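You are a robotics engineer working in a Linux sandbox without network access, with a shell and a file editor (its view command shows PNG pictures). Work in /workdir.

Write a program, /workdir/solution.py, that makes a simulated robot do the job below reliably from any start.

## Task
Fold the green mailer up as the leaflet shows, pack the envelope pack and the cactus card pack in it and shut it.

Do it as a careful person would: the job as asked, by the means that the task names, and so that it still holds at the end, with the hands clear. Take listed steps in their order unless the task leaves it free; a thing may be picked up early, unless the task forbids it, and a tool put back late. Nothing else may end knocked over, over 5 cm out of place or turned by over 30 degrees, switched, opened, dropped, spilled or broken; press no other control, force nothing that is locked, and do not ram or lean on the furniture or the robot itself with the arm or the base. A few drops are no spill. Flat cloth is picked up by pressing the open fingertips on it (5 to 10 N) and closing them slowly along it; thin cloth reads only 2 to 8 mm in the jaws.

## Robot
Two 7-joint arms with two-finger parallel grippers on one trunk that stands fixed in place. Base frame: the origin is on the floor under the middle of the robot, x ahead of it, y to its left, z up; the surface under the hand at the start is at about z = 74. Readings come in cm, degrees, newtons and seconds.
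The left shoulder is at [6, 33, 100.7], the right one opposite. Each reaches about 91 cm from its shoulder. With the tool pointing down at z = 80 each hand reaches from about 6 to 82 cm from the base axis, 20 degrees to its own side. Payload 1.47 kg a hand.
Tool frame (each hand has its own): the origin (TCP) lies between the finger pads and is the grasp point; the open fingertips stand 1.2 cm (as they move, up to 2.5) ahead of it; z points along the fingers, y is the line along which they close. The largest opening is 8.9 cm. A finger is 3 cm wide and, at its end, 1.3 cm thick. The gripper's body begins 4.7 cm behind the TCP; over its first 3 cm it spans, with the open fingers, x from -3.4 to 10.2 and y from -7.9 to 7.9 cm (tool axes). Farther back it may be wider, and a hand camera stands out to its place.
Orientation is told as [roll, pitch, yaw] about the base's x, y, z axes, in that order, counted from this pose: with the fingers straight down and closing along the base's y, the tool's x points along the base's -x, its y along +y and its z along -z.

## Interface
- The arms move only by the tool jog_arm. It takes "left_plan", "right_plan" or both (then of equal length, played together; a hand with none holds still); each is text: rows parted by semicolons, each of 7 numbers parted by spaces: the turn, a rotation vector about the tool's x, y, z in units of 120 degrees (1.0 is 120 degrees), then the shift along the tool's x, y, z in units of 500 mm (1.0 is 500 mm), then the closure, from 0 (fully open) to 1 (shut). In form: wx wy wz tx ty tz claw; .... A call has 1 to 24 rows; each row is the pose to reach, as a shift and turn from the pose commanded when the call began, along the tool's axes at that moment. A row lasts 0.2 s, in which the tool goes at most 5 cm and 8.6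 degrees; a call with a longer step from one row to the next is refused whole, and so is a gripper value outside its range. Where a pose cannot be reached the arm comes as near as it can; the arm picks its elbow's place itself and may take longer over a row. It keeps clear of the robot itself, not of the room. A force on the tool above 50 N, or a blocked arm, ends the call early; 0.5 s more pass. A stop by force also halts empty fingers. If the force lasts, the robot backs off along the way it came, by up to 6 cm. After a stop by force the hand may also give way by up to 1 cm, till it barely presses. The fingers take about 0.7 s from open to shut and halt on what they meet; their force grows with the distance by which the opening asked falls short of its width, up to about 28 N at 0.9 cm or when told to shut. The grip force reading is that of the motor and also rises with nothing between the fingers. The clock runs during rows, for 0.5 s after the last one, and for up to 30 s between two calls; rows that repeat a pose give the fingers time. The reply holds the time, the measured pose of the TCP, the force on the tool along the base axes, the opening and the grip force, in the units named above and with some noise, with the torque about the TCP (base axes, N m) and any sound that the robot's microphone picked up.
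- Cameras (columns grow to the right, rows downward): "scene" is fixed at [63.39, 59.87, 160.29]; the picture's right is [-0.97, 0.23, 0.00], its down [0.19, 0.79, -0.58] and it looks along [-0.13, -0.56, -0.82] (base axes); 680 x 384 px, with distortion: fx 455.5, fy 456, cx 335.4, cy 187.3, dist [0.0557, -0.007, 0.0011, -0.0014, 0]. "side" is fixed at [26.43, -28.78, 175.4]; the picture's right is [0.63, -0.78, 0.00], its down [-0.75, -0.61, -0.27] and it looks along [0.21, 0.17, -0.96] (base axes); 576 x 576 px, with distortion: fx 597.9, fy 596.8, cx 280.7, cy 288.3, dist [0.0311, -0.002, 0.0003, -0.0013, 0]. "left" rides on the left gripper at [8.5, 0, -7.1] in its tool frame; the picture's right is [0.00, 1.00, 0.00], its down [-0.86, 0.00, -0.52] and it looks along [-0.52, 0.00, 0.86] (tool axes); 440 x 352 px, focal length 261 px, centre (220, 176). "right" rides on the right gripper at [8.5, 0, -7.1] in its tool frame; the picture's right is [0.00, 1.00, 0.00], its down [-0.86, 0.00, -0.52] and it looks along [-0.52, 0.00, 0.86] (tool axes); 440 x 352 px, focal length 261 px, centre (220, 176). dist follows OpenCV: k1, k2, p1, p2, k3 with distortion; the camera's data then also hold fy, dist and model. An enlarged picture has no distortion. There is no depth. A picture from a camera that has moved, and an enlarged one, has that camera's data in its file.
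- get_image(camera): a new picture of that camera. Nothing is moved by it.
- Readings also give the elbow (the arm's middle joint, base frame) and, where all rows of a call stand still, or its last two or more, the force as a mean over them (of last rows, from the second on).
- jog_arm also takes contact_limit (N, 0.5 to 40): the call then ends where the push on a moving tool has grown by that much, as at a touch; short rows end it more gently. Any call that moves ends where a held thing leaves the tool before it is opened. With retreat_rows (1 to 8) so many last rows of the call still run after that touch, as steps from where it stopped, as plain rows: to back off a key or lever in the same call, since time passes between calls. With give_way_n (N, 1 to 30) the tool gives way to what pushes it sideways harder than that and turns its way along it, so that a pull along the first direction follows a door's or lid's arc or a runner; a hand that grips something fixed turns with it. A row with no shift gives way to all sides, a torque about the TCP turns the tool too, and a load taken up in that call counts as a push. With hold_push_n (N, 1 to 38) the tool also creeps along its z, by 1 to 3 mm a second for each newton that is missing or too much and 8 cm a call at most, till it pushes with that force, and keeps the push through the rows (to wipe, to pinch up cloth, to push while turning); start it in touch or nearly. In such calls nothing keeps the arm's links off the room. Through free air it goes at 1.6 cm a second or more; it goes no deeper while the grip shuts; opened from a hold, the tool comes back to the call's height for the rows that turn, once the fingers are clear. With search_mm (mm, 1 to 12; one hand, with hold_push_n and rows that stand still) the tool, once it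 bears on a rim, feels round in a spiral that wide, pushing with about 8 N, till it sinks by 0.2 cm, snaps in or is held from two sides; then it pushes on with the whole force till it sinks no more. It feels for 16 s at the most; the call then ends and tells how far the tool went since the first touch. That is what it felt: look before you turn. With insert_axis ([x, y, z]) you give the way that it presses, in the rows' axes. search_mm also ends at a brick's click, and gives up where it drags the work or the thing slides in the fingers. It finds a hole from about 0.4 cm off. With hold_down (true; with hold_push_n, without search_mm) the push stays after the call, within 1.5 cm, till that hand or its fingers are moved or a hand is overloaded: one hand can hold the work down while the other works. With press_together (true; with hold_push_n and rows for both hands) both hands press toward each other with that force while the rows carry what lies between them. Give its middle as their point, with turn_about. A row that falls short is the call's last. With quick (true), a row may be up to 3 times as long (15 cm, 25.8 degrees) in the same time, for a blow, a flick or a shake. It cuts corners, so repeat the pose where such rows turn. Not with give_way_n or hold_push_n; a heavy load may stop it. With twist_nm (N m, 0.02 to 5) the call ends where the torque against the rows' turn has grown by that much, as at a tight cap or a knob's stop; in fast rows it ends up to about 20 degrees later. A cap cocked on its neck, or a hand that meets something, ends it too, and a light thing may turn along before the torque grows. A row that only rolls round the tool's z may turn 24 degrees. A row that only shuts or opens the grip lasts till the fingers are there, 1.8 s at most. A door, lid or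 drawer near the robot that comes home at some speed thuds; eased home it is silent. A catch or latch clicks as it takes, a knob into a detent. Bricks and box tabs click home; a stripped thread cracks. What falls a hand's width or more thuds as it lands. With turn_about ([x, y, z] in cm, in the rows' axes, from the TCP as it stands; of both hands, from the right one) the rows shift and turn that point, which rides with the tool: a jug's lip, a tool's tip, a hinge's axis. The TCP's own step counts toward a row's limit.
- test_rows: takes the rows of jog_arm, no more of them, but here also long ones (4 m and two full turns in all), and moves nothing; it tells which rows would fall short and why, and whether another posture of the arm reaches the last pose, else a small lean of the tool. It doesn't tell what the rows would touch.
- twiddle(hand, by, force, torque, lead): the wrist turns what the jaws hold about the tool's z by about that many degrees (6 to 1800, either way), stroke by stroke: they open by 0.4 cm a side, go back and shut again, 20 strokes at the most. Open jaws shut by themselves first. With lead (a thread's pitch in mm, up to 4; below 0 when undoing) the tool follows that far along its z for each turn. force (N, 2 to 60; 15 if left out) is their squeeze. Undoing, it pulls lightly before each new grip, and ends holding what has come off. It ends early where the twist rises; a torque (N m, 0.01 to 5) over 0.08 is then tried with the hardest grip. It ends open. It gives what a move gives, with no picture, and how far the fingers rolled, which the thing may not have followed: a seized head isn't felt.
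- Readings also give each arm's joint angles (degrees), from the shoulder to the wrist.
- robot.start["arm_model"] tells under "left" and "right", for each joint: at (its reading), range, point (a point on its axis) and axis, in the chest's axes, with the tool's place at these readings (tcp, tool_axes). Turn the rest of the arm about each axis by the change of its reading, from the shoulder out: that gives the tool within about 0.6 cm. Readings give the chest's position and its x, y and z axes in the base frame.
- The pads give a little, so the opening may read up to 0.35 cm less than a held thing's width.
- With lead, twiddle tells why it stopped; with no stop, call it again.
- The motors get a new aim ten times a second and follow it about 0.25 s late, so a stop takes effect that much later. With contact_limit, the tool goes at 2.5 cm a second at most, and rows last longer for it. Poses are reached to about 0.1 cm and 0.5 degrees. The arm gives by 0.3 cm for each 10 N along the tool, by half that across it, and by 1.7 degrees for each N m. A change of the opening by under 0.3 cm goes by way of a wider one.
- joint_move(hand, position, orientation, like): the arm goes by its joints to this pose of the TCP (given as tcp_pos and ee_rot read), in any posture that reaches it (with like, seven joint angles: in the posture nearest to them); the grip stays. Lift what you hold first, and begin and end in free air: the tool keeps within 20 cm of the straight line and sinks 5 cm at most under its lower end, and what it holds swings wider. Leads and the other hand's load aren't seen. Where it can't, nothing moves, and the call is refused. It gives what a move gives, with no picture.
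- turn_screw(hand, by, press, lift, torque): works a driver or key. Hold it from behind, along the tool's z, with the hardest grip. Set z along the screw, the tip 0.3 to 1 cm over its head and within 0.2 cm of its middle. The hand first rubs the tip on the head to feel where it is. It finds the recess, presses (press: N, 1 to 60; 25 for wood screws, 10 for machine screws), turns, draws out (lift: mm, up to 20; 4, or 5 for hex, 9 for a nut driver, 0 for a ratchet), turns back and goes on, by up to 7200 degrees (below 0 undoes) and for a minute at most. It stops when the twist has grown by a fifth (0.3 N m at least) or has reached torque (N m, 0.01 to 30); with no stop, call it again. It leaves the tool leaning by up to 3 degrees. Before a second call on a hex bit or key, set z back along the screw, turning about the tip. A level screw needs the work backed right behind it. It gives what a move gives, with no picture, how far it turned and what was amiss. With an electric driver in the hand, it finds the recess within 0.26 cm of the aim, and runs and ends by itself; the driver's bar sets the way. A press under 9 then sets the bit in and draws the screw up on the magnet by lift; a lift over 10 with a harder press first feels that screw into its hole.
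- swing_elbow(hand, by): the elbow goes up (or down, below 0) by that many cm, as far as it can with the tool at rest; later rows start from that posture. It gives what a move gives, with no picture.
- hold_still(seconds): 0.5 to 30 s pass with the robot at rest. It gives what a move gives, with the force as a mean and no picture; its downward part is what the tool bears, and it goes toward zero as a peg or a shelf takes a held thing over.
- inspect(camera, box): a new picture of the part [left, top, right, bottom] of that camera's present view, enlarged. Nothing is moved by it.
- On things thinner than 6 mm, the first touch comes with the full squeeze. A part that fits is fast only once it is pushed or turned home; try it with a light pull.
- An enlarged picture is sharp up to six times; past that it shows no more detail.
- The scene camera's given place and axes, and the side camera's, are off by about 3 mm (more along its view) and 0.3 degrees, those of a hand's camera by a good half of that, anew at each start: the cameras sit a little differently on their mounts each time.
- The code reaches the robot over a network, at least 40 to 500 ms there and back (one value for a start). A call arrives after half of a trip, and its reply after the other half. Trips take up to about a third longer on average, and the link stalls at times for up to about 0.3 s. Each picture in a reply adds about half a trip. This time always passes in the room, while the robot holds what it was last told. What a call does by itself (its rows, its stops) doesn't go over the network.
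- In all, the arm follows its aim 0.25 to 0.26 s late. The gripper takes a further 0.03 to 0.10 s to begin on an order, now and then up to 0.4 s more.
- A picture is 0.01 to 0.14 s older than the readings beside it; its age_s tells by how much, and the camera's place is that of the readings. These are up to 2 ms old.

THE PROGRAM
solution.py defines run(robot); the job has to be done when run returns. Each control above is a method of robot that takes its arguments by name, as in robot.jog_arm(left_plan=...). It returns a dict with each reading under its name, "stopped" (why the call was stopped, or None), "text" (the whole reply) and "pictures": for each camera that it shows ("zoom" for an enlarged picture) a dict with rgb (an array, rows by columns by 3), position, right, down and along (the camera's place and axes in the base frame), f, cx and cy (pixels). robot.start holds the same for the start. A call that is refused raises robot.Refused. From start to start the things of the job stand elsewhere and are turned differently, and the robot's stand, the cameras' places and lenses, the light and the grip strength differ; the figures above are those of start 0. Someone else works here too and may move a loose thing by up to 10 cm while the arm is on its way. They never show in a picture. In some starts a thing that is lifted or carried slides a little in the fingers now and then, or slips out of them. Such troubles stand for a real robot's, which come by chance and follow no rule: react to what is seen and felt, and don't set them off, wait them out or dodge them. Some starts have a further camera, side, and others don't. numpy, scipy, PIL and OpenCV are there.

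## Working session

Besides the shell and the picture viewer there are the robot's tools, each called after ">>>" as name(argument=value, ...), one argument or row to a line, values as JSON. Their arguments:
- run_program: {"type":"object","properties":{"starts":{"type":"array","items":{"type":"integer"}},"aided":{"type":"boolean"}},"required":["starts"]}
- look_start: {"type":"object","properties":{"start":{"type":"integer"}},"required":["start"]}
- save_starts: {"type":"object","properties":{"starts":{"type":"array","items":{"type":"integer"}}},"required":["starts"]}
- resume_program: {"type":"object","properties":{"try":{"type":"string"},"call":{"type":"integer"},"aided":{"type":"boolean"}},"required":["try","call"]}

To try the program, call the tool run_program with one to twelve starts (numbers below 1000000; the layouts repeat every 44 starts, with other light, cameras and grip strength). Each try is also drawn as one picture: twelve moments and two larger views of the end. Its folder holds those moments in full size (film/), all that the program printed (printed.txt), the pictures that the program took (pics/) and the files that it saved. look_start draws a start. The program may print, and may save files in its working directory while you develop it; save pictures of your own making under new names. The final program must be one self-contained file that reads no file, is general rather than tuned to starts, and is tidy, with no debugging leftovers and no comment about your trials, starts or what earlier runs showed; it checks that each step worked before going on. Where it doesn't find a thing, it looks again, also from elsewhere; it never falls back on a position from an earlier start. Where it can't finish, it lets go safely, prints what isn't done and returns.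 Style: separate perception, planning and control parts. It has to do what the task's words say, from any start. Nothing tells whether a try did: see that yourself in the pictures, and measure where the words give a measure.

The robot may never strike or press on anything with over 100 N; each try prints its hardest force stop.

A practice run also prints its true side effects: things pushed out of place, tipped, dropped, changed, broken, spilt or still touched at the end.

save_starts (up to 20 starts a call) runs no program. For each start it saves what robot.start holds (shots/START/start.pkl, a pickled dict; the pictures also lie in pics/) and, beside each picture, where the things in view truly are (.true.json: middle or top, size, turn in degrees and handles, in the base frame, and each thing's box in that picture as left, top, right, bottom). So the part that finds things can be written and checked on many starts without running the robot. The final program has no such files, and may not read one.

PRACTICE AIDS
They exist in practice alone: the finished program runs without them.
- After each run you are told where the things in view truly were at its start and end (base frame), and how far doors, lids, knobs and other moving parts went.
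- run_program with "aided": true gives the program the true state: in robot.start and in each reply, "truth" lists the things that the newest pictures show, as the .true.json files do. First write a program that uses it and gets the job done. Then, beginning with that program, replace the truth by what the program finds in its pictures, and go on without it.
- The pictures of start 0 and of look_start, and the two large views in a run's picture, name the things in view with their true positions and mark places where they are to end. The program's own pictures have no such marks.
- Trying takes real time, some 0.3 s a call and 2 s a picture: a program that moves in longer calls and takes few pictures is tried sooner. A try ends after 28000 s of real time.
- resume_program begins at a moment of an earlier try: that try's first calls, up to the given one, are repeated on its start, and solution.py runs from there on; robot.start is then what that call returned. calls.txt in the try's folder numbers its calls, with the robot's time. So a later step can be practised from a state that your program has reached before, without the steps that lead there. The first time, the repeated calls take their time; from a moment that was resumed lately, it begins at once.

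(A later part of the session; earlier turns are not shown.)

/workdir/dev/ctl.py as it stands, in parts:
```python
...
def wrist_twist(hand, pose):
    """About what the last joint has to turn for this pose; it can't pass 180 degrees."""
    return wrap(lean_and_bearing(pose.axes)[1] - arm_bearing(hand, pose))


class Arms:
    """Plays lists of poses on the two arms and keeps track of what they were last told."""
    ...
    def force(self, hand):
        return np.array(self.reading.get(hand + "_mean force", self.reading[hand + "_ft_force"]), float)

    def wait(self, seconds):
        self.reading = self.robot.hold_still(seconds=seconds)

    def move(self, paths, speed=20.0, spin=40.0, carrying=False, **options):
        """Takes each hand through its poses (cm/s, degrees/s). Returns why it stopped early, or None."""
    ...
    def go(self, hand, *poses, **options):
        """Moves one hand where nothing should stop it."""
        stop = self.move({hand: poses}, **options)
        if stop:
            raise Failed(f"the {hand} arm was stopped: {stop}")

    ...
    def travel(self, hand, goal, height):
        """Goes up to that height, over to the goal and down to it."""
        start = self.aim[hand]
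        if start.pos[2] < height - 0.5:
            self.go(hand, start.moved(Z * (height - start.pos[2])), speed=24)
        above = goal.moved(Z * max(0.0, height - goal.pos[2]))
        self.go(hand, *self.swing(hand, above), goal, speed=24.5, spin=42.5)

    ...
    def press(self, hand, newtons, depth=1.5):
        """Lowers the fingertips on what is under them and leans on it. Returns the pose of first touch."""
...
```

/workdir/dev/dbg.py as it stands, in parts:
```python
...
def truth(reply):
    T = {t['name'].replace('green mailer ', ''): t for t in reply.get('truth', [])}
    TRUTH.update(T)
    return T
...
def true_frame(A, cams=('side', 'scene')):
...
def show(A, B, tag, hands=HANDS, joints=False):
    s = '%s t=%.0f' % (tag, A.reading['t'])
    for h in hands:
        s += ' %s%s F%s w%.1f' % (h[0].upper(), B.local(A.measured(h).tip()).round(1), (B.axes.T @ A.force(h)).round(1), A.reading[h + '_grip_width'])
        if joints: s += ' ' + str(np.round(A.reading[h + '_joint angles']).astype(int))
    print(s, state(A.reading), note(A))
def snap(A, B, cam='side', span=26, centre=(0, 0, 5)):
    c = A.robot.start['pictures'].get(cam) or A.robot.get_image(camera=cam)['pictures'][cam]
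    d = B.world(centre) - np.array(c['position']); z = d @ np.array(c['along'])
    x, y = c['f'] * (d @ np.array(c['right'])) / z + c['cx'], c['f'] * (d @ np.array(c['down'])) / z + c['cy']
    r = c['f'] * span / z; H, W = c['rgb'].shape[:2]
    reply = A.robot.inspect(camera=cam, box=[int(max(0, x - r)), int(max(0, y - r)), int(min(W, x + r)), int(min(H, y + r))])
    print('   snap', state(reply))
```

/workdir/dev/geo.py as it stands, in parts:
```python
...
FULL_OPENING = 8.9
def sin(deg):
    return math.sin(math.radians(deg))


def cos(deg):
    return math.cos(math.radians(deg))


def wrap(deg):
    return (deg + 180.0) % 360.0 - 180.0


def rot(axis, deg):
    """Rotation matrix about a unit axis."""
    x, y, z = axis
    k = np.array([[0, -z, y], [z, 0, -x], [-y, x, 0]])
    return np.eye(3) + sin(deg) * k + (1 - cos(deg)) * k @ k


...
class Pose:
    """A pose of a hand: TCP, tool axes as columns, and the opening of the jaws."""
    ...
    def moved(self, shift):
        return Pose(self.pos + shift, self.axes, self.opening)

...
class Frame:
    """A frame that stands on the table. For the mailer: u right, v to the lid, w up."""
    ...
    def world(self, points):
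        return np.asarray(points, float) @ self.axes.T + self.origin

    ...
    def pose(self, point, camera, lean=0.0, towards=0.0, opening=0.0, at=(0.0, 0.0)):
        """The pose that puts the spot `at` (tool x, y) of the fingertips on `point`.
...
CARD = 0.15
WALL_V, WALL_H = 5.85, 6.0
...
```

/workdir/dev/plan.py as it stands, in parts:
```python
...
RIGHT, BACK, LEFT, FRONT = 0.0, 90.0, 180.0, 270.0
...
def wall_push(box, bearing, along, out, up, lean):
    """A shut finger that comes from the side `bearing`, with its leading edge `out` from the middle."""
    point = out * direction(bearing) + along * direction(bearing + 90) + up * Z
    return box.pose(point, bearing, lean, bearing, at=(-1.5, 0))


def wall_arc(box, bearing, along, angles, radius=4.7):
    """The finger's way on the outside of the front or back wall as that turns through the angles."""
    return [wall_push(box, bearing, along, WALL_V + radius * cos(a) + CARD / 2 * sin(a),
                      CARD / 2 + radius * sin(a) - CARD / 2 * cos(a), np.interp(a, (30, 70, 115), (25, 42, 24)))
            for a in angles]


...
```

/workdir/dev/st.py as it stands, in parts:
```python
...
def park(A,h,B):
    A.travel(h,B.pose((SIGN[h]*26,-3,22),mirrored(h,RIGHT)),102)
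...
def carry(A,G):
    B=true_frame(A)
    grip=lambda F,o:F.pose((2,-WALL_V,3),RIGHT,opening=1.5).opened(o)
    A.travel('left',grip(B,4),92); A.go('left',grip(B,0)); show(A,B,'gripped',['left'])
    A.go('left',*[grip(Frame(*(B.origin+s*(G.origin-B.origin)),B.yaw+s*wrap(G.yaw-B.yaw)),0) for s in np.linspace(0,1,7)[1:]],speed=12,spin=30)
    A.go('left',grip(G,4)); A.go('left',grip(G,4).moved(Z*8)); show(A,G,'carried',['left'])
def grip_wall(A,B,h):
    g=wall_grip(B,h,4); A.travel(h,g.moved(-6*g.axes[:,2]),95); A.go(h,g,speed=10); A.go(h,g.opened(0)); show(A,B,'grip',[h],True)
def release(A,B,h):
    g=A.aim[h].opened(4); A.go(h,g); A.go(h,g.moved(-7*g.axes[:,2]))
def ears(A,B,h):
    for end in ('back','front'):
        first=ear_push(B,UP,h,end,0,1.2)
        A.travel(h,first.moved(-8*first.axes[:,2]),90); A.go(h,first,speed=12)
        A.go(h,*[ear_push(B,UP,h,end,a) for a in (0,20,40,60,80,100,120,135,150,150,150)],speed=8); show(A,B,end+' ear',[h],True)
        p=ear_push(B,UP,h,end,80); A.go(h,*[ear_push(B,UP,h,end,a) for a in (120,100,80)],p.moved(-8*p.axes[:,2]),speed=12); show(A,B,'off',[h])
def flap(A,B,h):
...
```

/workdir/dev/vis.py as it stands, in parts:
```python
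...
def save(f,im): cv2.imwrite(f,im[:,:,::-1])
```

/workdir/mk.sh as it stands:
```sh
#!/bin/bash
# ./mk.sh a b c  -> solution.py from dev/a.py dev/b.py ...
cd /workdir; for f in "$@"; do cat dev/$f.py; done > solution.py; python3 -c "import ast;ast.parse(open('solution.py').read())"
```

>>> run_program(
  starts=[0,10],
  aided=true,
)

```text
start 0: the program crashed; ended at 251 s after 132 calls; force stops 0; side effects: none; picture: runs/018_start0/film.png
truly, at the start (base frame, cm): green mailer middle [51.8, 8.9, 74.2], turned 4.0 degrees; envelope pack middle [59.1, -14.4, 74.8], turned 133.0 degrees; green mailer inside top [51.8, 9.3, 74.3], turned 4.0 degrees; cactus card pack middle [39.2, -22.9, 74.9], turned 137.0 degrees; green mailer left back ear middle [39.8, 16.7, 74.1], turned to 0.1 degrees (shut 90.0, open 0.0); green mailer left outer wall middle [39.8, 7.9, 74.1], turned to 0.3 degrees (shut 90.0, open 0.0); green mailer back wall middle [51.1, 17.7, 74.2], turned to -0.1 degrees (shut 90.0, open 0.0); green mailer left wall top middle [36.5, 7.7, 74.1], turned to 0.1 degrees (shut 90.0, open 0.0); green mailer left inner wall middle [33.4, 7.4, 74.1], turned to 0.1 degrees (shut 90.0, open 0.0); green mailer left lid wing middle [40.0, 25.8, 74.1], turned to 0.3 degrees (shut 90.0, open 0.0); green mailer left front ear middle [41.1, -0.7, 74.1], turned to 0.1 degrees (shut 90.0, open 0.0); green mailer lid middle [50.5, 26.4, 74.2], turned to -0.0 degrees (shut 90.0, open 0.0); green mailer front wall middle [52.5, 0.1, 74.2], turned to 0.0 degrees (shut 90.0, open 0.0); green mailer right back ear middle [62.6, 18.4, 74.2], turned to -0.0 degrees (shut 90.0, open 0.0); green mailer right outer wall middle [63.9, 9.8, 74.3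], turned to 0.7 degrees (shut 90.0, open 0.0); green mailer right lid wing middle [60.9, 27.4, 74.2], turned to -0.0 degrees (shut 90.0, open 0.0)
truly, at the end (base frame, cm): green mailer middle [41.7, 14.9, 74.1], turned 4.0 degrees; envelope pack middle [57.4, -14.3, 74.8], turned 126.0 degrees; green mailer inside top [41.7, 15.3, 74.2], turned 4.0 degrees; cactus card pack middle [39.2, -22.9, 74.9], turned 137.0 degrees; green mailer tuck flap middle [41.0, 24.3, 89.2], turned to -29.5 degrees (shut 90.0, open 0.0); green mailer right front ear middle [53.8, 7.1, 74.1], turned to 0.1 degrees (shut 90.0, open 0.0); green mailer front wall middle [42.4, 6.1, 74.1], turned to 0.8 degrees (shut 90.0, open 0.0); green mailer right outer wall middle [53.8, 15.8, 74.2], turned to 1.7 degrees (shut 90.0, open 0.0); green mailer right lid wing middle [51.3, 26.5, 81.4], turned to -16.5 degrees (shut 90.0, open 0.0); green mailer right wall top middle [57.0, 16.1, 74.3], turned to 5.8 degrees (shut 90.0, open 0.0); green mailer lid middle [40.9, 25.1, 81.0], turned to 91.3 degrees (shut 90.0, open 0.0); green mailer right inner wall middle [60.1, 16.3, 74.9], turned to 2.7 degrees (shut 90.0, open 0.0); green mailer right back ear middle [52.5, 24.4, 74.8], turned to 0.4 degrees (shut 90.0, open 0.0); green mailer left inner wall middle [23.3, 13.5, 74.1], turned to 0.0 degrees (shut 90.0, open 0.0); green mailer back wall middle [41.1, 23.6, 74.8], turned to 13.5 degrees (shut 90.0, open 0.0); green mailer left wall top middle [26.5, 13.7, 74.1], turned to 0.0 degrees (shut 90.0, open 0.0)
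truly, parts that move: green mailer left back ear turns from 90 (shut) to 0 (open) degrees: 0.1 at the start, 0.1 to 0.3 on the way, 0.3 at the end; green mailer left outer wall turns from 90 (shut) to 0 (open) degrees: 0.3 at the start, 0.2 to 0.3 on the way, 0.2 at the end; green mailer back wall turns from 90 (shut) to 0 (open) degrees: -0.1 at the start, -0.1 to -0.1 on the way, -0.1 at the end; green mailer left wall top turns from 90 (shut) to 0 (open) degrees: 0.1 at the start, 0.1 to 0.1 on the way, 0.1 at the end; green mailer left inner wall turns from 90 (shut) to 0 (open) degrees: 0.1 at the start, 0.1 to 0.1 on the way, 0.1 at the end; green mailer left lid wing turns from 90 (shut) to 0 (open) degrees: 0.3 at the start, 0.3 to 0.3 on the way, 0.3 at the end; green mailer left front ear turns from 90 (shut) to 0 (open) degrees: 0.1 at the start, 0.1 to 0.1 on the way, 0.1 at the end; green mailer lid turns from 90 (shut) to 0 (open) degrees: -0 at the start, -0 to -0 on the way, -0 at the end
[ 0.1 -0.   0.1] w0.0 [41.4, 13.6, 74.2] 9.0 1 rwt=7 riw=3 rlw=-16 bw=14 lid=91 
None
slid t=189 L[9.8 1.2 0.5] F[0.7 0.1 1.4] w8.9 R[ -3. -13.  -0.] F[-0.7 -1.5  0.6] w0.0 [41.7, 14.9, 74.1] 4.0 0 row=1 rwt=5 riw=3 rlw=-16 bw=14 lid=91 
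arc t=191 L[9.8 1.2 0.5] F[0.2 0.8 1.8] w8.9 R[ -3.1 -11.    4.2] F[ 0.6 -0.2  0.9] w0.0 [41.7, 15.0, 74.1] 4.0 0 row=1 rwt=6 riw=3 rlw=-16 bw=14 lid=91 
off t=193 R[ -3.  -15.    3.9] F[0.5 0.7 0.2] w0.0 [41.7, 15.0, 74.1] 4.0 0 row=1 rwt=6 riw=3 rlw=-16 bw=14 lid=91 tf=-30 
under t=195 R[ -5.9 -11.9   0.8] F[ 0.3 -0.2 -0.4] w0.0 [41.7, 15.0, 74.1] 4.0 0 row=1 rwt=6 riw=3 rlw=-16 bw=14 lid=91 
arc60 t=197 R[-5.7 -9.7  3. ] F[-0.1 -0.3 -0.2] w0.0 [41.7, 14.9, 74.1] 4.0 0 row=1 rwt=6 riw=3 rlw=-16 bw=14 lid=91 
arc120 t=199 R[-5.9 -5.1  3.5] F[-0.9 -0.4 -0.3] w0.0 [41.7, 14.9, 74.1] 4.0 0 row=1 rwt=6 riw=3 rlw=-16 bw=14 lid=91 
arc141 t=200 R[-5.9 -3.6  2.5] F[ 0.3  0.  -0.3] w0.0 [41.7, 14.9, 74.1] 4.0 0 row=1 rwt=6 riw=3 rlw=-16 bw=14 
held t=221 L[9.8 1.2 0.5] F[-0.2  0.1  1.4] w8.9 R[-5.9 -3.6  2.5] F[-0. -0.  0.] w0.0 [41.7, 14.9, 74.1] 4.0 0 row=1 rwt=6 riw=3 rlw=-16 bw=14 
back t=223 R[ -6.  -14.4   4.1] F[-0.5 -0.   0.6] w0.0 [41.7, 14.9, 74.1] 4.0 0 row=1 rwt=6 riw=3 rlw=-16 bw=14 lid=91 tf=-30 
gripped t=235 L[ 2.2 -6.   3.4] F[-0.7  0.1 -0.7] w0.0 [41.7, 14.9, 74.1] 4.0 0 row=2 rwt=6 bw=14 lid=91 riw=3 tf=-30 rlw=-16 
carried t=242 L[ 2.1 -6.  11.6] F[-0.1  0.   0.2] w4.0 [41.7, 14.9, 74.1] 4.0 0 tf=-30 llw=-16 lid=91 bw=14 row=2 
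Traceback (most recent call last):
  File "solution.py", line 533, in run
    grip_wall(A,B,'right'); B=true_frame(A); ears(A,B,'left'); release(A,B,'right'); park(A,'right',B)
    ~~~~~~~~~^^^^^^^^^^^^^
  File "solution.py", line 502, in grip_wall
    g=wall_grip(B,h,4); A.travel(h,g.moved(-6*g.axes[:,2]),95); A.go(h,g,speed=10); A.go(h,g.opened(0)); show(A,B,'grip',[h],True)
                        ~~~~~~~~^^^^^^^^^^^^^^^^^^^^^^^^^^^^^^
  File "solution.py", line 290, in travel
    self.go(hand, *self.swing(hand, above), goal, speed=24.5, spin=42.5)
    ~~~~~~~^^^^^^^^^^^^^^^^^^^^^^^^^^^^^^^^^^^^^^^^^^^^^^^^^^^^^^^^^^^^^
  File "solution.py", line 225, in go
    raise Failed(f"the {hand} arm was stopped: {stop}")
<run_path>.Failed: the right arm was stopped: out of reach

start 10: the program crashed; ended at 150 s after 85 calls; force stops 0; side effects: mailer is still touched; mailer right side is still touched; picture: runs/018_start10/film.png
truly, at the start (base frame, cm): green mailer middle [43.7, 13.9, 74.1], turned -79.0 degrees; envelope pack middle [49.0, -15.3, 74.8], turned -35.0 degrees; green mailer inside top [44.1, 14.0, 74.2], turned -79.0 degrees; cactus card pack middle [37.1, -19.8, 74.9], turned -63.0 degrees; mailer leaflet middle [73.9, -19.0, 87.3], turned -90.0 degrees; green mailer front wall middle [35.1, 12.1, 74.1], turned to 0.0 degrees (shut 90.0, open 0.0); green mailer right inner wall middle [47.4, -4.3, 74.1], turned to 0.0 degrees (shut 90.0, open 0.0); green mailer left front ear middle [32.9, 23.4, 74.1], turned to -0.0 degrees (shut 90.0, open 0.0); green mailer right front ear middle [37.5, 0.9, 74.1], turned to -0.0 degrees (shut 90.0, open 0.0); green mailer left outer wall middle [41.3, 25.7, 74.1], turned to -0.0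 degrees (shut 90.0, open 0.0); green mailer right outer wall middle [46.1, 2.0, 74.1], turned to -0.0 degrees (shut 90.0, open 0.0); green mailer right wall top middle [46.8, -1.1, 74.1], turned to 0.0 degrees (shut 90.0, open 0.0); green mailer back wall middle [52.4, 15.6, 74.1], turned to -0.0 degrees (shut 90.0, open 0.0); green mailer left wall top middle [40.6, 28.9, 74.1], turned to 0.0 degrees (shut 90.0, open 0.0); green mailer left back ear middle [49.9, 26.8, 74.1], turned to 0.0 degrees (shut 90.0, open 0.0); green mailer left inner wall middle [40.0, 32.0, 74.1], turned to 0.0 degrees (shut 90.0, open 0.0)
truly, at the end (base frame, cm): green mailer middle [40.1, 15.6, 74.1], turned -1.0 degrees; envelope pack middle [49.0, -15.3, 74.8], turned -35.0 degrees; green mailer inside top [40.1, 16.0, 74.2], turned -1.0 degrees; cactus card pack middle [37.1, -19.8, 74.9], turned -63.0 degrees; green mailer right outer wall middle [52.2, 15.3, 74.1], turned to -0.0 degrees (shut 90.0, open 0.0); green mailer right wall top middle [55.4, 15.2, 74.1], turned to 0.4 degrees (shut 90.0, open 0.0); green mailer front wall middle [39.8, 6.8, 74.2], turned to 1.1 degrees (shut 90.0, open 0.0); green mailer right back ear middle [51.7, 23.9, 74.8], turned to 0.2 degrees (shut 90.0, open 0.0); green mailer right inner wall middle [58.6, 15.1, 74.1], turned to -0.0 degrees (shut 90.0, open 0.0); green mailer right front ear middle [51.3, 6.6, 74.2], turned to 0.1 degrees (shut 90.0, open 0.0); green mailer left front ear middle [28.4, 7.2, 74.2], turned to 0.1 degrees (shut 90.0, open 0.0); green mailer right lid wing middle [50.6, 25.7, 81.4], turned to -27.7 degrees (shut 90.0, open 0.0); green mailer back wall middle [40.3, 24.4, 74.8], turned to 13.4 degrees (shut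 90.0, open 0.0); green mailer lid middle [40.3, 25.1, 80.8], turned to 99.2 degrees (shut 90.0, open 0.0); green mailer left outer wall middle [28.0, 15.9, 74.1], turned to 0.0 degrees (shut 90.0, open 0.0); green mailer tuck flap middle [40.3, 23.4, 88.7], turned to -33.8 degrees (shut 90.0, open 0.0)
truly, parts that move: green mailer front wall turns from 90 (shut) to 0 (open) degrees: 0 at the start, 0 to 0 on the way, 0 at the end; green mailer right inner wall turns from 90 (shut) to 0 (open) degrees: 0 at the start, 0 to 0 on the way, -0 at the end; green mailer left front ear turns from 90 (shut) to 0 (open) degrees: -0 at the start, -0 to -0 on the way, -0 at the end; green mailer right front ear turns from 90 (shut) to 0 (open) degrees: -0 at the start, -0 to -0 on the way, -0 at the end; green mailer left outer wall turns from 90 (shut) to 0 (open) degrees: -0 at the start, -0 to -0 on the way, 0 at the end; green mailer right outer wall turns from 90 (shut) to 0 (open) degrees: -0 at the start, -0 to -0 on the way, 0 at the end; green mailer right wall top turns from 90 (shut) to 0 (open) degrees: 0 at the start, 0 to 0 on the way, -0 at the end; green mailer back wall turns from 90 (shut) to 0 (open) degrees: -0 at the start, -0 to -0 on the way, -0 at the end
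7 
arc90 t=80 L[-2.2  7.2  3.9] F[0.5 1.5 1.8] w0.0 R[-1.9 -3.4  0.9] F[-1.5 -1.9 14. ] w6.1 [39.9, 15.3, 74.1] 1.0 0 lid=141 fw=1 bw=10 
arc120 t=82 L[-2.   5.3  3.7] F[-0.9  8.5  9.9] w0.0 R[-1.9 -3.4  0.9] F[-1.1 -1.6 13.3] w6.1 [39.9, 15.3, 74.1] 1.0 0 lid=148 tf=-5 fw=1 bw=20 llw=-4 rlw=-4 
arc141 t=83 L[-1.8  3.7  3.2] F[-7.9  6.7 30.8] w0.0 R[-1.8 -3.4  0.9] F[-0.6 -3.3 13.2] w6.1 [39.9, 15.1, 74.1] 0.0 0 tf=-65 lid=154 bw=42 llw=-20 rlw=-20 
back t=106 L[-2.3 14.3  3.8] F[-0.8  0.6 -0.3] w0.0 R[-1.8 -3.4  1. ] F[-1.3 -3.  13.7] w6.1 [39.9, 15.1, 74.1] 0.0 0 lid=100 bw=13 llw=-28 tf=-34 rlw=-28 
hold t=123 L[9.6 1.4 0.3] F[-4.7  1.4 20. ] w8.9 [ 72  33 -49 126  33  38 -90] R[ -2.1 -15.1  10. ] F[0.3 0.  0.1] w6.0 [-91   2 130 144  57  29  78] [40.0, 15.1, 74.1] 0.0 0 rlw=-28 bw=13 lid=100 tf=-34 
down t=133 R[ -3.1 -14.2   0. ] F[-0.2 -0.   0.1] w0.0 [40.0, 15.1, 74.1] 0.0 0 rlw=-28 bw=13 lid=100 tf=-34 
None
slid t=135 L[9.5 1.5 0.3] F[-0.5  1.   2.6] w8.9 R[ -2.9 -13.2  -0. ] F[-0.9 -2.7  3.5] w0.0 [40.0, 15.2, 74.1] 0.0 0 rlw=-28 bw=13 lid=100 tf=-34 
arc t=138 L[9.5 1.4 0.3] F[0.2 0.8 2.7] w8.9 R[ -3.  -12.2   2.8] F[0.2 0.2 0.6] w0.0 [40.0, 15.5, 74.1] -1.0 0 fw=1 rlw=-28 bw=13 lid=100 tf=-34 right hand out of reach, approached as far as the arm can: row 7 (row 7: the arm would meet the other arm; short by 0.5 cm and 0.0 degrees)
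off t=139 R[ -3.1 -14.9   3.9] F[0.1 0.2 0.3] w0.0 [40.0, 15.5, 74.1] -1.0 0 fw=1 rlw=-28 bw=13 lid=100 tf=-34 
down t=146 R[ -2.7 -14.8  -0. ] F[-0.2 -0.1 -0.1] w0.0 [40.0, 15.4, 74.1] -1.0 0 fw=1 rlw=-28 bw=13 lid=100 tf=-34 
None
slid t=148 L[9.5 1.4 0.3] F[-0.1 -0.   0.6] w8.9 R[ -3.2 -13.   -0.1] F[ 0.1 -1.8  3.2] w0.0 [40.0, 15.5, 74.1] -1.0 0 fw=1 rlw=-28 bw=13 lid=100 tf=-34 
Traceback (most recent call last):
  File "solution.py", line 530, in run
    front_wall(A)
    ~~~~~~~~~~^^^
  File "solution.py", line 485, in front_wall
    A.go('right',*[wall_push(B,FRONT,-u,WALL_V+r*cos(a),z+r*sin(a),0) for a in range(5,46,5)],speed=4); show(A,B,'arc')
    ~~~~^^^^^^^^^^^^^^^^^^^^^^^^^^^^^^^^^^^^^^^^^^^^^^^^^^^^^^^^^^^^^^^^^^^^^^^^^^^^^^^^^^^^^^^^^^^^^^
  File "solution.py", line 225, in go
    raise Failed(f"the {hand} arm was stopped: {stop}")
<run_path>.Failed: the right arm was stopped: out of reach
```

```bash
cd /workdir; grep -E '^(drag|hold|lid|arc|back|down|slid)' runs/018_start10/printed.txt | head -22 | cut -c1-210; echo; grep -E '^(drag|hold|lid|arc|back|down|slid)' runs/018_start0/printed.txt | head -24 | cut -c1-210
```

```text
drag [43.7 13.9 74. ] -78.46537934635528
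drag [41.9 17.2 74. ] -37.0
drag [38.7 16.9 74. ] -8.615648184164115
drag [39.9 15.2 74. ] 1.1457628381751022
hold t=70 L[-2.1 33.   2.8] F[ 0.2 -0.  -0.3] w0.0 [ 102  -33 -151  120   21   73   31] R[-1.9 -3.4  0.9] F[-2.5 -3.3 14.3] w6.1 [-99 -30 148 124  88  33  66] [39.9, 15.3, 74.1] 1.0 0  
lid t=71 L[-2.2 32.8 -3.5] F[ 0.4 -0.1  0.6] w0.0 [39.9, 15.3, 74.1] 1.0 0  
lid t=72 L[-2.1 27.  -3.5] F[ 0.   0.7 -0.1] w0.0 [39.9, 15.3, 74.1] 1.0 0  
lid t=73 L[-2.1 26.6  0.2] F[0.6 0.8 0.5] w0.0 [39.9, 15.3, 74.1] 1.0 0 lid=4 bw=5 
lid t=75 L[-2.2 24.5  6.6] F[ 0.3  1.3 -0.3] w0.0 [39.9, 15.3, 74.3] 1.0 2 tf=3 fw=2 lid=11 bw=14 
lid t=76 L[-2.  20.5  9. ] F[0.8 0.3 0.1] w0.0 [39.9, 15.3, 74.2] 1.0 1 tf=1 fw=2 lid=12 bw=27 
lid t=77 L[-2.1 16.5  8.4] F[-0.5  0.6 -0.1] w0.0 [39.9, 15.3, 74.1] 1.0 0 fw=1 lid=44 tf=1 bw=18 
lid t=78 L[-1.9 13.1  6.5] F[0.5 2.8 1. ] w0.0 [39.9, 15.3, 74.1] 1.0 0 lid=59 fw=1 bw=22 
lid t=79 L[-2.2 10.9  4.8] F[0.7 1.3 0.8] w0.0 [39.9, 15.3, 74.1] 1.0 0 lid=99 fw=1 bw=17 
arc90 t=80 L[-2.2  7.2  3.9] F[0.5 1.5 1.8] w0.0 R[-1.9 -3.4  0.9] F[-1.5 -1.9 14. ] w6.1 [39.9, 15.3, 74.1] 1.0 0 lid=141 fw=1 bw=10 
arc120 t=82 L[-2.   5.3  3.7] F[-0.9  8.5  9.9] w0.0 R[-1.9 -3.4  0.9] F[-1.1 -1.6 13.3] w6.1 [39.9, 15.3, 74.1] 1.0 0 lid=148 tf=-5 fw=1 bw=20 llw=-4 rlw=-4 
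arc141 t=83 L[-1.8  3.7  3.2] F[-7.9  6.7 30.8] w0.0 R[-1.8 -3.4  0.9] F[-0.6 -3.3 13.2] w6.1 [39.9, 15.1, 74.1] 0.0 0 tf=-65 lid=154 bw=42 llw=-20 rlw=-20 
back t=106 L[-2.3 14.3  3.8] F[-0.8  0.6 -0.3] w0.0 R[-1.8 -3.4  1. ] F[-1.3 -3.  13.7] w6.1 [39.9, 15.1, 74.1] 0.0 0 lid=100 bw=13 llw=-28 tf=-34 rlw=-28 
hold t=123 L[9.6 1.4 0.3] F[-4.7  1.4 20. ] w8.9 [ 72  33 -49 126  33  38 -90] R[ -2.1 -15.1  10. ] F[0.3 0.  0.1] w6.0 [-91   2 130 144  57  29  78] [40.0, 15.1, 74.1] 0.0 0 rlw=-28 bw=13 lid=100 tf=-34 
down t=133 R[ -3.1 -14.2   0. ] F[-0.2 -0.   0.1] w0.0 [40.0, 15.1, 74.1] 0.0 0 rlw=-28 bw=13 lid=100 tf=-34 
slid t=135 L[9.5 1.5 0.3] F[-0.5  1.   2.6] w8.9 R[ -2.9 -13.2  -0. ] F[-0.9 -2.7  3.5] w0.0 [40.0, 15.2, 74.1] 0.0 0 rlw=-28 bw=13 lid=100 tf=-34 
arc t=138 L[9.5 1.4 0.3] F[0.2 0.8 2.7] w8.9 R[ -3.  -12.2   2.8] F[0.2 0.2 0.6] w0.0 [40.0, 15.5, 74.1] -1.0 0 fw=1 rlw=-28 bw=13 lid=100 tf=-34 right hand out of reach, approached as far as the arm can: row 7
down t=146 R[ -2.7 -14.8  -0. ] F[-0.2 -0.1 -0.1] w0.0 [40.0, 15.4, 74.1] -1.0 0 fw=1 rlw=-28 bw=13 lid=100 tf=-34 

drag [51.8  8.9 74. ] 4.573921259900857
drag [45.5 13.3 74. ] 4.573921259900857
drag [42.1 14.5 74. ] 4.573921259900857
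drag [41.7 14.7 74. ] 4.573921259900857
drag [41.7 14.7 74. ] 4.573921259900857
drag [41.5 14.8 74. ] 5.142764557884249
hold t=104 L[-1.7 32.7  2.8] F[ 0.2 -0.2  0. ] w0.0 [-15  34 -38 122  50  90  10] R[-1.9 -3.5  0.8] F[-1.9 -2.8 12.3] w6.1 [ 32  28  18 123  63  17  72] [41.5, 14.8, 74.1] 5.0 0 row=2 
lid t=106 L[-1.8 32.9 -3.6] F[-0.5 -0.6  0.3] w0.0 [41.5, 14.8, 74.1] 5.0 0 row=2 
lid t=107 L[-1.9 26.9 -3.5] F[0.1 0.2 0.2] w0.0 [41.5, 14.8, 74.1] 5.0 0 row=2 
lid t=108 L[-1.9 26.7  0.2] F[-0.2  0.4  0.2] w0.0 [41.5, 14.8, 74.1] 5.0 0 lid=4 bw=5 row=2 
lid t=110 L[-2.2 24.3  6.9] F[-1.3  0.2 -0.4] w0.0 [41.5, 14.8, 74.2] 5.0 1 tf=3 lid=11 bw=16 row=2 
lid t=111 L[-1.8 20.4  9.3] F[-0.4  1.3  0.5] w0.0 [41.5, 14.8, 74.1] 5.0 0 tf=1 lid=12 bw=29 row=2 
lid t=112 L[-2.  16.4  8.5] F[-0.7  0.8 -0.2] w0.0 [41.5, 14.8, 74.1] 5.0 0 lid=44 tf=1 bw=18 row=2 
lid t=113 L[-1.9 13.   6.6] F[-1.1  1.9  0.9] w0.0 [41.5, 14.8, 74.1] 5.0 0 lid=58 tf=1 bw=24 row=2 
lid t=115 L[-1.8 10.8  4.7] F[0.6 1.7 0.6] w0.0 [41.5, 14.8, 74.1] 5.0 0 lid=96 bw=19 tf=1 row=2 
arc90 t=116 L[-2.   7.1  3.9] F[-0.5  1.9  1.5] w0.0 R[-1.9 -3.4  0.8] F[-1.2 -1.3 11.7] w6.1 [41.5, 14.8, 74.1] 5.0 0 lid=141 bw=13 tf=1 
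arc120 t=118 L[-1.7  5.   4. ] F[-0.8  5.8  7.4] w0.0 R[-1.9 -3.4  0.8] F[-1.  -1.1 12. ] w6.0 [41.5, 14.8, 74.1] 5.0 0 lid=147 tf=-4 bw=20 llw=-3 rlw=-3 
arc141 t=119 L[-1.5  3.7  3.3] F[-3.7  6.3 22.7] w0.0 R[-1.9 -3.4  0.8] F[-0.9 -1.8 11.3] w6.0 [41.5, 14.8, 74.1] 5.0 0 tf=-56 lid=153 bw=38 llw=-16 rlw=-16 
back t=142 L[-2.2 14.3  4. ] F[-0.2  0.7  0.4] w0.0 R[-1.9 -3.4  0.8] F[-1.9 -2.2 11.8] w6.1 [41.5, 14.8, 74.1] 5.0 0 lid=97 bw=12 llw=-17 tf=-30 rlw=-17 row=2 
hold t=162 L[9.8 1.3 0.3] F[-3.9  4.8 17.5] w9.0 [ 33  24 -11 124  -1  34 -61] R[ -1.8 -15.2  10. ] F[-0.  -0.2  0. ] w6.0 [ 24   4  10 137  53  35  75] [41.4, 13.5, 74.1] 9.0 0 row=1 rwt=11 riw=2 rlw=-17 bw=14
down t=173 R[ -3.1 -14.3   0.2] F[-0.2  0.4  0.2] w0.0 [41.4, 13.5, 74.1] 9.0 0 row=1 rwt=8 riw=2 rlw=-17 bw=14 lid=91 
slid t=174 L[9.7 1.3 0.5] F[-0.5  0.1  2.8] w8.9 R[ -3.  -12.8   0.2] F[ 0.2 -0.8  1.4] w0.0 [41.4, 13.6, 74.1] 9.0 0 row=1 rwt=8 riw=2 rlw=-17 bw=14 lid=91 
arc t=177 L[9.7 1.3 0.5] F[-0.1 -0.8  2.6] w8.9 R[ -3.1 -11.4   4.2] F[-0.3 -0.2  1. ] w0.0 [41.4, 13.6, 74.1] 9.0 0 row=1 rwt=8 riw=2 rlw=-17 bw=14 lid=91 
down t=187 R[ -3.  -14.8  -0.1] F[ 0.1 -0.   0.1] w0.0 [41.4, 13.6, 74.2] 9.0 1 rwt=7 riw=3 rlw=-16 bw=14 lid=91 
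```

```bash
cd /workdir
cat > dev/e8.py <<'E'

def stroke(A,goal,force,speed,at,gain=1.0,tgain=1.0):
    B=true_frame(A); turn=wrap(goal.yaw-B.yaw)
    cam=min((90,270),key=lambda c:abs(wrist_twist('left',B.pose(at,c+turn*.5))))
    p=B.pose(at,cam,opening=FULL_OPENING)
    A.travel('left',p.moved(Z*.6),78); A.press('left',force); dz=A.aim['left'].pos[2]-p.pos[2]; f0=A.force('left')
    path=[]; n=max(1,int(abs(turn)/10))
    for s in np.arange(1,n+1)/n:
        G=Frame(*(B.origin+s*(goal.origin-B.origin)),B.yaw+s*turn)
        path.append(Pose(p.pos+gain*(G.pose(at,cam,opening=FULL_OPENING).pos-p.pos)+Z*dz,rot(Z,tgain*s*turn)@p.axes,FULL_OPENING))
    t=A.reading['t']; r=A.move({'left':path},speed=speed,spin=speed*5,hold_push_n=force); f=A.force('left'); t=A.reading['t']-t
    A.go('left',A.aim['left'].moved(Z*2)); C=true_frame(A)
    print('F',force,'v',speed,'want',(goal.world(at)-B.world(at))[:2],round(turn),'got',(C.world(at)-B.world(at))[:2],round(wrap(C.yaw-B.yaw)),f0,f,'t %.1f'%t,r)
def chain_push(B,along,hinge,angle,radius,lean):
    return wall_push(B,BACK,along,hinge+radius*cos(angle),radius*sin(angle),lean)
def back_wall(A):
    B=true_frame(A); u=2
    path=[wall_push(B,BACK,u,*s) for s in ((32,4,55),(32,-2.3,55),(26.2,-2.3,55),(26,1.5,58),(24,9,68),(20.5,10.2,72))]
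    A.travel('left',path[0],92)
    hold=lambda v:B.pose((-2,v,CARD),FRONT,32,FRONT,6.0,at=(1.5,0))
    A.travel('right',hold(-8).moved(Z*.8),90); A.press('right',14); show(A,B,'hold',['right'])
    A.go('left',*path[1:4],speed=10)
    for p in path[4:]:
        A.go('left',p,speed=10); show(A,B,'lid',['left'])
    tip=lambda a:chain_push(B,u,-WALL_V,a,np.interp(a,(21,70),(28.2,27.8)),np.interp(a,(21,45,70),(72,72,58)))
    for a in ((28,35,42),(49,56),(63,70)):
        A.go('left',*map(tip,a),speed=12); show(A,B,'tip',['left'])
    A.go('left',*map(tip,(60,50,40,30)),wall_push(B,BACK,u,19.4,8.6,64),speed=16); show(A,B,'down',['left'])
    A.go('right',hold(-8).moved(Z*2),hold(-4.2).moved(Z*1.2),speed=8); show(A,B,'free',['right'])
    A.press('right',15); show(A,B,'hold',['right'])
    up=lambda a:chain_push(B,u,WALL_V,a,np.interp(a,(32,100),(16,16.6)),np.interp(a,(32,60,100),(64,64,50)))
    for a in ((40,50),(60,70),(80,90,100)):
        A.go('left',*map(up,a),speed=10); show(A,B,'up',['left'])
    A.go('left',*map(up,(85,70,55,45)),speed=14); show(A,B,'down',['left'])
    for s in ((13.6,7.8,58),(10.6,5.4,48)):
        A.go('left',wall_push(B,BACK,u,*s),speed=10); show(A,B,'in',['left'])
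    for a in ((60,70,80,90),(100,110,120),(130,136,141,141,141)):
        A.go('left',*wall_arc(B,BACK,u,a),speed=6); show(A,B,'arc%d'%a[-1],['left'])
    A.wait(20)
    A.go('left',*wall_arc(B,BACK,u,(130,110,90,75)),wall_push(B,BACK,u,13,5,42),speed=10); show(A,B,'back',['left'])
    A.go('right',A.aim['right'].moved(Z*3),A.aim['right'].moved(B.axes@(0,-12,10)))
    A.go('left',wall_push(B,BACK,u,22,10,42))
def front_wall(A):
    B=true_frame(A)
    hold=B.pose((9.5,1.4,CARD),FRONT,6,FRONT,FULL_OPENING)
    A.travel('left',hold.moved(Z*.8),103); A.press('left',18); show(A,B,'hold',['left'],joints=True)
    u=-6
    A.travel('right',wall_push(B,FRONT,u,14,1.6,25),86)
    A.go('right',wall_push(B,FRONT,u,10.4,1.6,25),speed=6); show(A,B,'under',['right'])
    for a in ((30,45,60),(70,80,90,100,110,120),(130,136,141,141,141)):
        A.go('right',*wall_arc(B,FRONT,u,a),speed=6); show(A,B,'arc%d'%a[-1],['right'])
    A.wait(20); show(A,B,'held')
    A.go('right',*wall_arc(B,FRONT,u,(130,110,90,75)),wall_push(B,FRONT,u,13,5,42),speed=10); show(A,B,'back',['right'])
    A.go('left',A.aim['left'].moved(Z*12))
    A.travel('right',Frame(35,-30,74,0).pose((0,0,22),270),96)
def run(robot):
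    A=Arms(robot); truth(robot.start); B=true_frame(A)
    e,L=(30,39) if abs(B.yaw)<10 else (25,39)
    A.travel('right',Frame(35,-30,74,0).pose((0,0,25),270),100)
    at=(0,9,CARD)
    stroke(A,Frame(45,13,74,4),3,5,at)
    stroke(A,Frame(40,15.3,74,4),3,10,at)
    stroke(A,Frame(40,15.3,74,-25),3,5,at)
    stroke(A,Frame(40,15.3,74,0),2,5,at)
    stroke(A,Frame(40,15.3,74,0),5,8,at)
    B=true_frame(A); print(B.origin,B.yaw)
    back_wall(A)
    front_wall(A)
    carry(A,Frame(42,10,74,-90))
    B=true_frame(A); park(A,'left',B)
    grip_wall(A,B,'right'); B=true_frame(A); ears(A,B,'left'); release(A,B,'right'); park(A,'right',B)
    B=true_frame(A); grip_wall(A,B,'left'); B=true_frame(A); ears(A,B,'right'); snap(A,B,span=16)
    flap(A,B,'right')
E
./mk.sh geo ctl plan dbg st e8
```

```text
(no output)
```

>>> run_program(
  starts=[0],
  aided=true,
)

```text
start 0: the program crashed; ended at 89 s after 59 calls; force stops 0; side effects: packing desk is still touched; mailer front is still touched; mailer flap is still touched; picture: runs/019_start0/film.png
truly, at the start (base frame, cm): green mailer middle [51.8, 8.9, 74.2], turned 4.0 degrees; envelope pack middle [59.1, -14.4, 74.8], turned 133.0 degrees; green mailer inside top [51.8, 9.3, 74.3], turned 4.0 degrees; cactus card pack middle [39.2, -22.9, 74.9], turned 137.0 degrees; green mailer left back ear middle [39.8, 16.7, 74.1], turned to 0.1 degrees (shut 90.0, open 0.0); green mailer left outer wall middle [39.8, 7.9, 74.1], turned to 0.3 degrees (shut 90.0, open 0.0); green mailer back wall middle [51.1, 17.7, 74.2], turned to -0.1 degrees (shut 90.0, open 0.0); green mailer left wall top middle [36.5, 7.7, 74.1], turned to 0.1 degrees (shut 90.0, open 0.0); green mailer left inner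 wall middle [33.4, 7.4, 74.1], turned to 0.1 degrees (shut 90.0, open 0.0); green mailer left lid wing middle [40.0, 25.8, 74.1], turned to 0.3 degrees (shut 90.0, open 0.0); green mailer left front ear middle [41.1, -0.7, 74.1], turned to 0.1 degrees (shut 90.0, open 0.0); green mailer lid middle [50.5, 26.4, 74.2], turned to -0.0 degrees (shut 90.0, open 0.0); green mailer front wall middle [52.5, 0.1, 74.2], turned to 0.0 degrees (shut 90.0, open 0.0); green mailer right back ear middle [62.6, 18.4, 74.2], turned to -0.0 degrees (shut 90.0, open 0.0); green mailer right outer wall middle [63.9, 9.8, 74.3], turned to 0.7 degrees (shut 90.0, open 0.0); green mailer right lid wing middle [60.9, 27.4, 74.2], turned to -0.0 degrees (shut 90.0, open 0.0)
truly, at the end (base frame, cm): green mailer middle [49.7, 10.3, 74.1], turned 4.0 degrees; envelope pack middle [59.1, -14.4, 74.8], turned 133.0 degrees; green mailer inside top [49.7, 10.7, 74.2], turned 4.0 degrees; cactus card pack middle [39.2, -22.9, 74.9], turned 137.0 degrees; green mailer front wall middle [50.3, 1.5, 74.1], turned to 0.0 degrees (shut 90.0, open 0.0); green mailer tuck flap middle [47.9, 36.2, 74.1], turned to 0.2 degrees (shut 90.0, open 0.0); green mailer left front ear middle [38.9, 0.8, 74.1], turned to 0.2 degrees (shut 90.0, open 0.0); green mailer left outer wall middle [37.6, 9.5, 74.1], turned to 0.0 degrees (shut 90.0, open 0.0); green mailer lid middle [48.5, 27.8, 74.1], turned to 0.0 degrees (shut 90.0, open 0.0); green mailer right front ear middle [61.7, 2.4, 74.1], turned to 0.0 degrees (shut 90.0, open 0.0); green mailer left wall top middle [34.4, 9.2, 74.1], turned to 0.1 degrees (shut 90.0, open 0.0); green mailer left lid wing middle [38.0, 27.3, 74.1], turned to 0.0 degrees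 (shut 90.0, open 0.0); green mailer right outer wall middle [61.8, 11.1, 74.2], turned to 2.1 degrees (shut 90.0, open 0.0); green mailer back wall middle [49.1, 19.1, 74.1], turned to -0.1 degrees (shut 90.0, open 0.0); green mailer right lid wing middle [59.0, 28.7, 74.1], turned to 0.3 degrees (shut 90.0, open 0.0); green mailer left inner wall middle [31.2, 9.0, 74.1], turned to 0.1 degrees (shut 90.0, open 0.0)
truly, parts that move: green mailer left back ear turns from 90 (shut) to 0 (open) degrees: 0.1 at the start, 0 to 0.2 on the way, 0 at the end; green mailer left outer wall turns from 90 (shut) to 0 (open) degrees: 0.3 at the start, 0.1 to 0.3 on the way, 0.1 at the end; green mailer back wall turns from 90 (shut) to 0 (open) degrees: -0.1 at the start, -0.1 to -0.1 on the way, -0.1 at the end; green mailer left wall top turns from 90 (shut) to 0 (open) degrees: 0.1 at the start, 0.1 to 0.1 on the way, 0.1 at the end; green mailer left inner wall turns from 90 (shut) to 0 (open) degrees: 0.1 at the start, 0.1 to 0.1 on the way, 0.1 at the end; green mailer left lid wing turns from 90 (shut) to 0 (open) degrees: 0.3 at the start, -0 to 0.3 on the way, 0 at the end; green mailer left front ear turns from 90 (shut) to 0 (open) degrees: 0.1 at the start, 0.1 to 0.2 on the way, 0.2 at the end; green mailer lid turns from 90 (shut) to 0 (open) degrees: -0 at the start, -0 to -0 on the way, -0 at the end
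F 3 v 5 want [-6.71  4.11] -1 got [0. 0.] 0 [-0.14  0.15  2.49] [ 0.2 -1.8  3. ] t 2.3 None
F 3 v 10 want [-11.71   6.41] -1 got [-0.2  0.2] 0 [-0.59 -0.02  2.61] [1.4 0.  2.8] t 2.2 None
F 3 v 5 want [-7.08  5.39] -30 got [-0.01  0.01] -1 [0.53 0.42 2.4 ] [ 2.  -0.9  2.7] t 2.8 None
F 2 v 5 want [-10.87   6.22] -4 got [-0.09 -0.01] 1 [0.15 1.43 2.11] [ 0.3 -0.1  0.8] t 3.4 None
F 5 v 8 want [-10.78   6.23] -5 got [-1.71  1.21] -1 [-1.26  0.17  4.36] [ 3.  -1.7  5.9] t 2.4 None
[49.7 10.3 74. ] 4.004172940709395
hold t=86 R[-2.  -6.7  1. ] F[-4.2 -2.2 10.5] w6.1 [49.7, 10.3, 74.1] 4.0 0 row=2 rwt=3 
Traceback (most recent call last):
  File "solution.py", line 589, in run
    back_wall(A)
    ~~~~~~~~~^^^
  File "solution.py", line 544, in back_wall
    A.go('left',*path[1:4],speed=10)
    ~~~~^^^^^^^^^^^^^^^^^^^^^^^^^^^^
  File "solution.py", line 225, in go
    raise Failed(f"the {hand} arm was stopped: {stop}")
<run_path>.Failed: the left arm was stopped: out of reach
```

```bash
cd /workdir; head -40 runs/019_start0/printed.txt | cut -c1-200
```

```text
F 3 v 5 want [-6.71  4.11] -1 got [0. 0.] 0 [-0.14  0.15  2.49] [ 0.2 -1.8  3. ] t 2.3 None
F 3 v 10 want [-11.71   6.41] -1 got [-0.2  0.2] 0 [-0.59 -0.02  2.61] [1.4 0.  2.8] t 2.2 None
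F 3 v 5 want [-7.08  5.39] -30 got [-0.01  0.01] -1 [0.53 0.42 2.4 ] [ 2.  -0.9  2.7] t 2.8 None
F 2 v 5 want [-10.87   6.22] -4 got [-0.09 -0.01] 1 [0.15 1.43 2.11] [ 0.3 -0.1  0.8] t 3.4 None
F 5 v 8 want [-10.78   6.23] -5 got [-1.71  1.21] -1 [-1.26  0.17  4.36] [ 3.  -1.7  5.9] t 2.4 None
[49.7 10.3 74. ] 4.004172940709395
hold t=86 R[-2.  -6.7  1. ] F[-4.2 -2.2 10.5] w6.1 [49.7, 10.3, 74.1] 4.0 0 row=2 rwt=3 
Traceback (most recent call last):
  File "solution.py", line 589, in run
    back_wall(A)
    ~~~~~~~~~^^^
  File "solution.py", line 544, in back_wall
    A.go('left',*path[1:4],speed=10)
    ~~~~^^^^^^^^^^^^^^^^^^^^^^^^^^^^
  File "solution.py", line 225, in go
    raise Failed(f"the {hand} arm was stopped: {stop}")
<run_path>.Failed: the left arm was stopped: out of reach
```

```bash
cd /workdir && ls runs/019_start0/film runs/019_start0/pics | head -40; python3 - <<'E'
from PIL import Image
a=Image.open('start0/pics/000_scene.png').crop((100,40,440,300)).resize((680,520),Image.LANCZOS)
import glob
f=sorted(glob.glob('runs/019_start0/pics/*side*.png'))
b=Image.open(f[-1]).resize((576,576))
im=Image.new('RGB',(1256,576)); im.paste(a,(0,0)); im.paste(b,(680,0)); im.save('v/a.png')
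E
```

```text
runs/019_start0/film:
00_0s.png
01_8s.png
02_21s.png
03_27s.png
04_33s.png
05_44s.png
06_51s.png
07_63s.png
08_68s.png
09_74s.png
10_87s.png
11_89s.png

runs/019_start0/pics:
000_left.json
000_left.png
000_right.json
000_right.png
000_scene.json
000_scene.png
000_side.json
000_side.png
001_side.json
001_side.png
006_side.json
006_side.png
015_side.json
015_side.png
016_side.json
016_side.png
026_side.json
026_side.png
027_side.json
027_side.png
037_side.json
037_side.png
038_side.json
038_side.png
048_side.json
```

View /workdir/v/a.png

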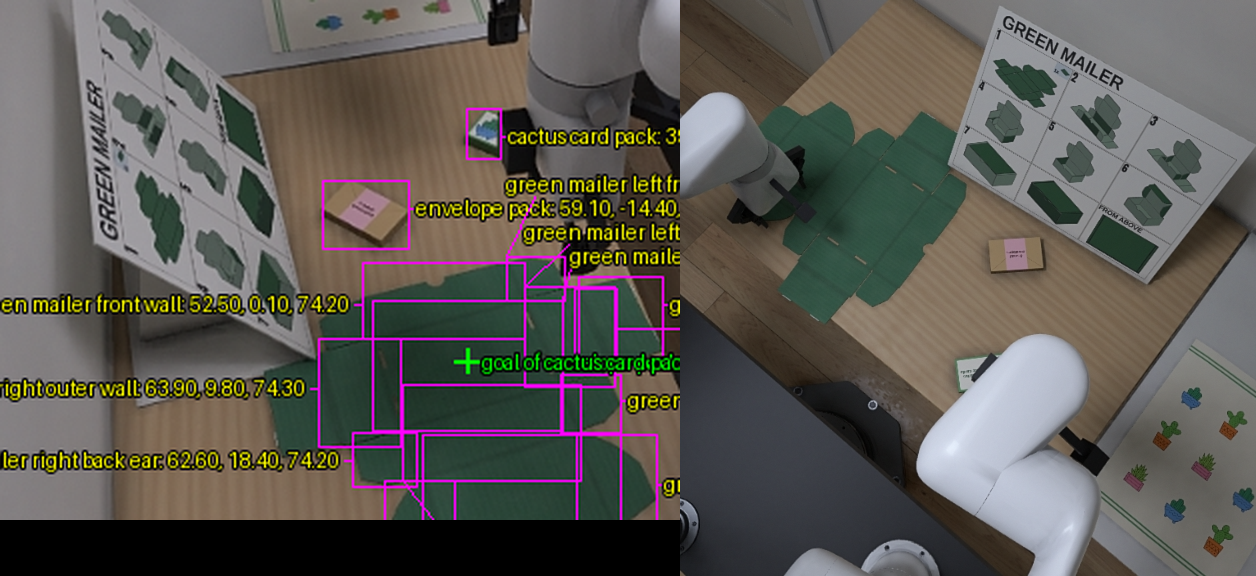

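```bash
cd /workdir && cat dev/vis.py; ls runs/018_start0/pics | grep side.png | tr '\n' ' '
```

```text
import json, numpy as np, cv2
def load(png):
    c=json.load(open(png[:-4]+'.json')); c['rgb']=cv2.imread(png)[:,:,::-1].copy()
    for k in ('position','right','down','along'): c[k]=np.array(c[k],float)
    return c
def project(c,P):
    d=np.asarray(P,float)-c['position']
    z=d@c['along']; x=d@c['right']/z; y=d@c['down']/z
    if 'dist' in c:
        k1,k2,p1,p2,k3=c['dist']; r=x*x+y*y; s=1+k1*r+k2*r*r+k3*r**3
        x,y=x*s+2*p1*x*y+p2*(r+2*x*x), y*s+p1*(r+2*y*y)+2*p2*x*y
    return np.stack([c['f']*x+c['cx'],c.get('fy',c['f'])*y+c['cy']],-1)
def ortho(c,o,ex,ey,xr,yr,s):
    xs=np.arange(xr[0],xr[1],1/s); ys=np.arange(yr[1],yr[0],-1/s)
    P=np.asarray(o)+xs[None,:,None]*np.asarray(ex)+ys[:,None,None]*np.asarray(ey)
    uv=project(c,P).astype(np.float32)-0.5
    return cv2.remap(c['rgb'],uv[...,0],uv[...,1],cv2.INTER_CUBIC)
def grid(im,xr,yr,s,step=1,lab=2):
    im=im.copy(); o=im.copy()
    for x in np.arange(np.ceil(xr[0]),xr[1],step):
        cv2.line(o,(int(round((x-xr[0])*s)),0),(int(round((x-xr[0])*s)),im.shape[0]),(255,255,0),1)
    for y in np.arange(np.ceil(yr[0]),yr[1],step):
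        cv2.line(o,(0,int(round((yr[1]-y)*s))),(im.shape[1],int(round((yr[1]-y)*s))),(255,255,0),1)
    im=cv2.addWeighted(im,.8,o,.2,0)
    for x in np.arange(np.ceil(xr[0]),xr[1],step):
        if x%lab==0: cv2.putText(im,'%d'%x,(int((x-xr[0])*s)-6,12),0,.4,(255,255,255))
    for y in np.arange(np.ceil(yr[0]),yr[1],step):
        if y%lab==0: cv2.putText(im,'%d'%y,(0,int((yr[1]-y)*s)+4),0,.4,(255,255,255))
    return im
def gam(im,g=.6): return (255*(im/255.)**g).astype(np.uint8)
def save(f,im): cv2.imwrite(f,im[:,:,::-1])
000_side.png 001_side.png 006_side.png 018_side.png 030_side.png 041_side.png 049_side.png 060_side.png 073_side.png 074_side.png 105_side.png 149_side.png 157_side.png 
```

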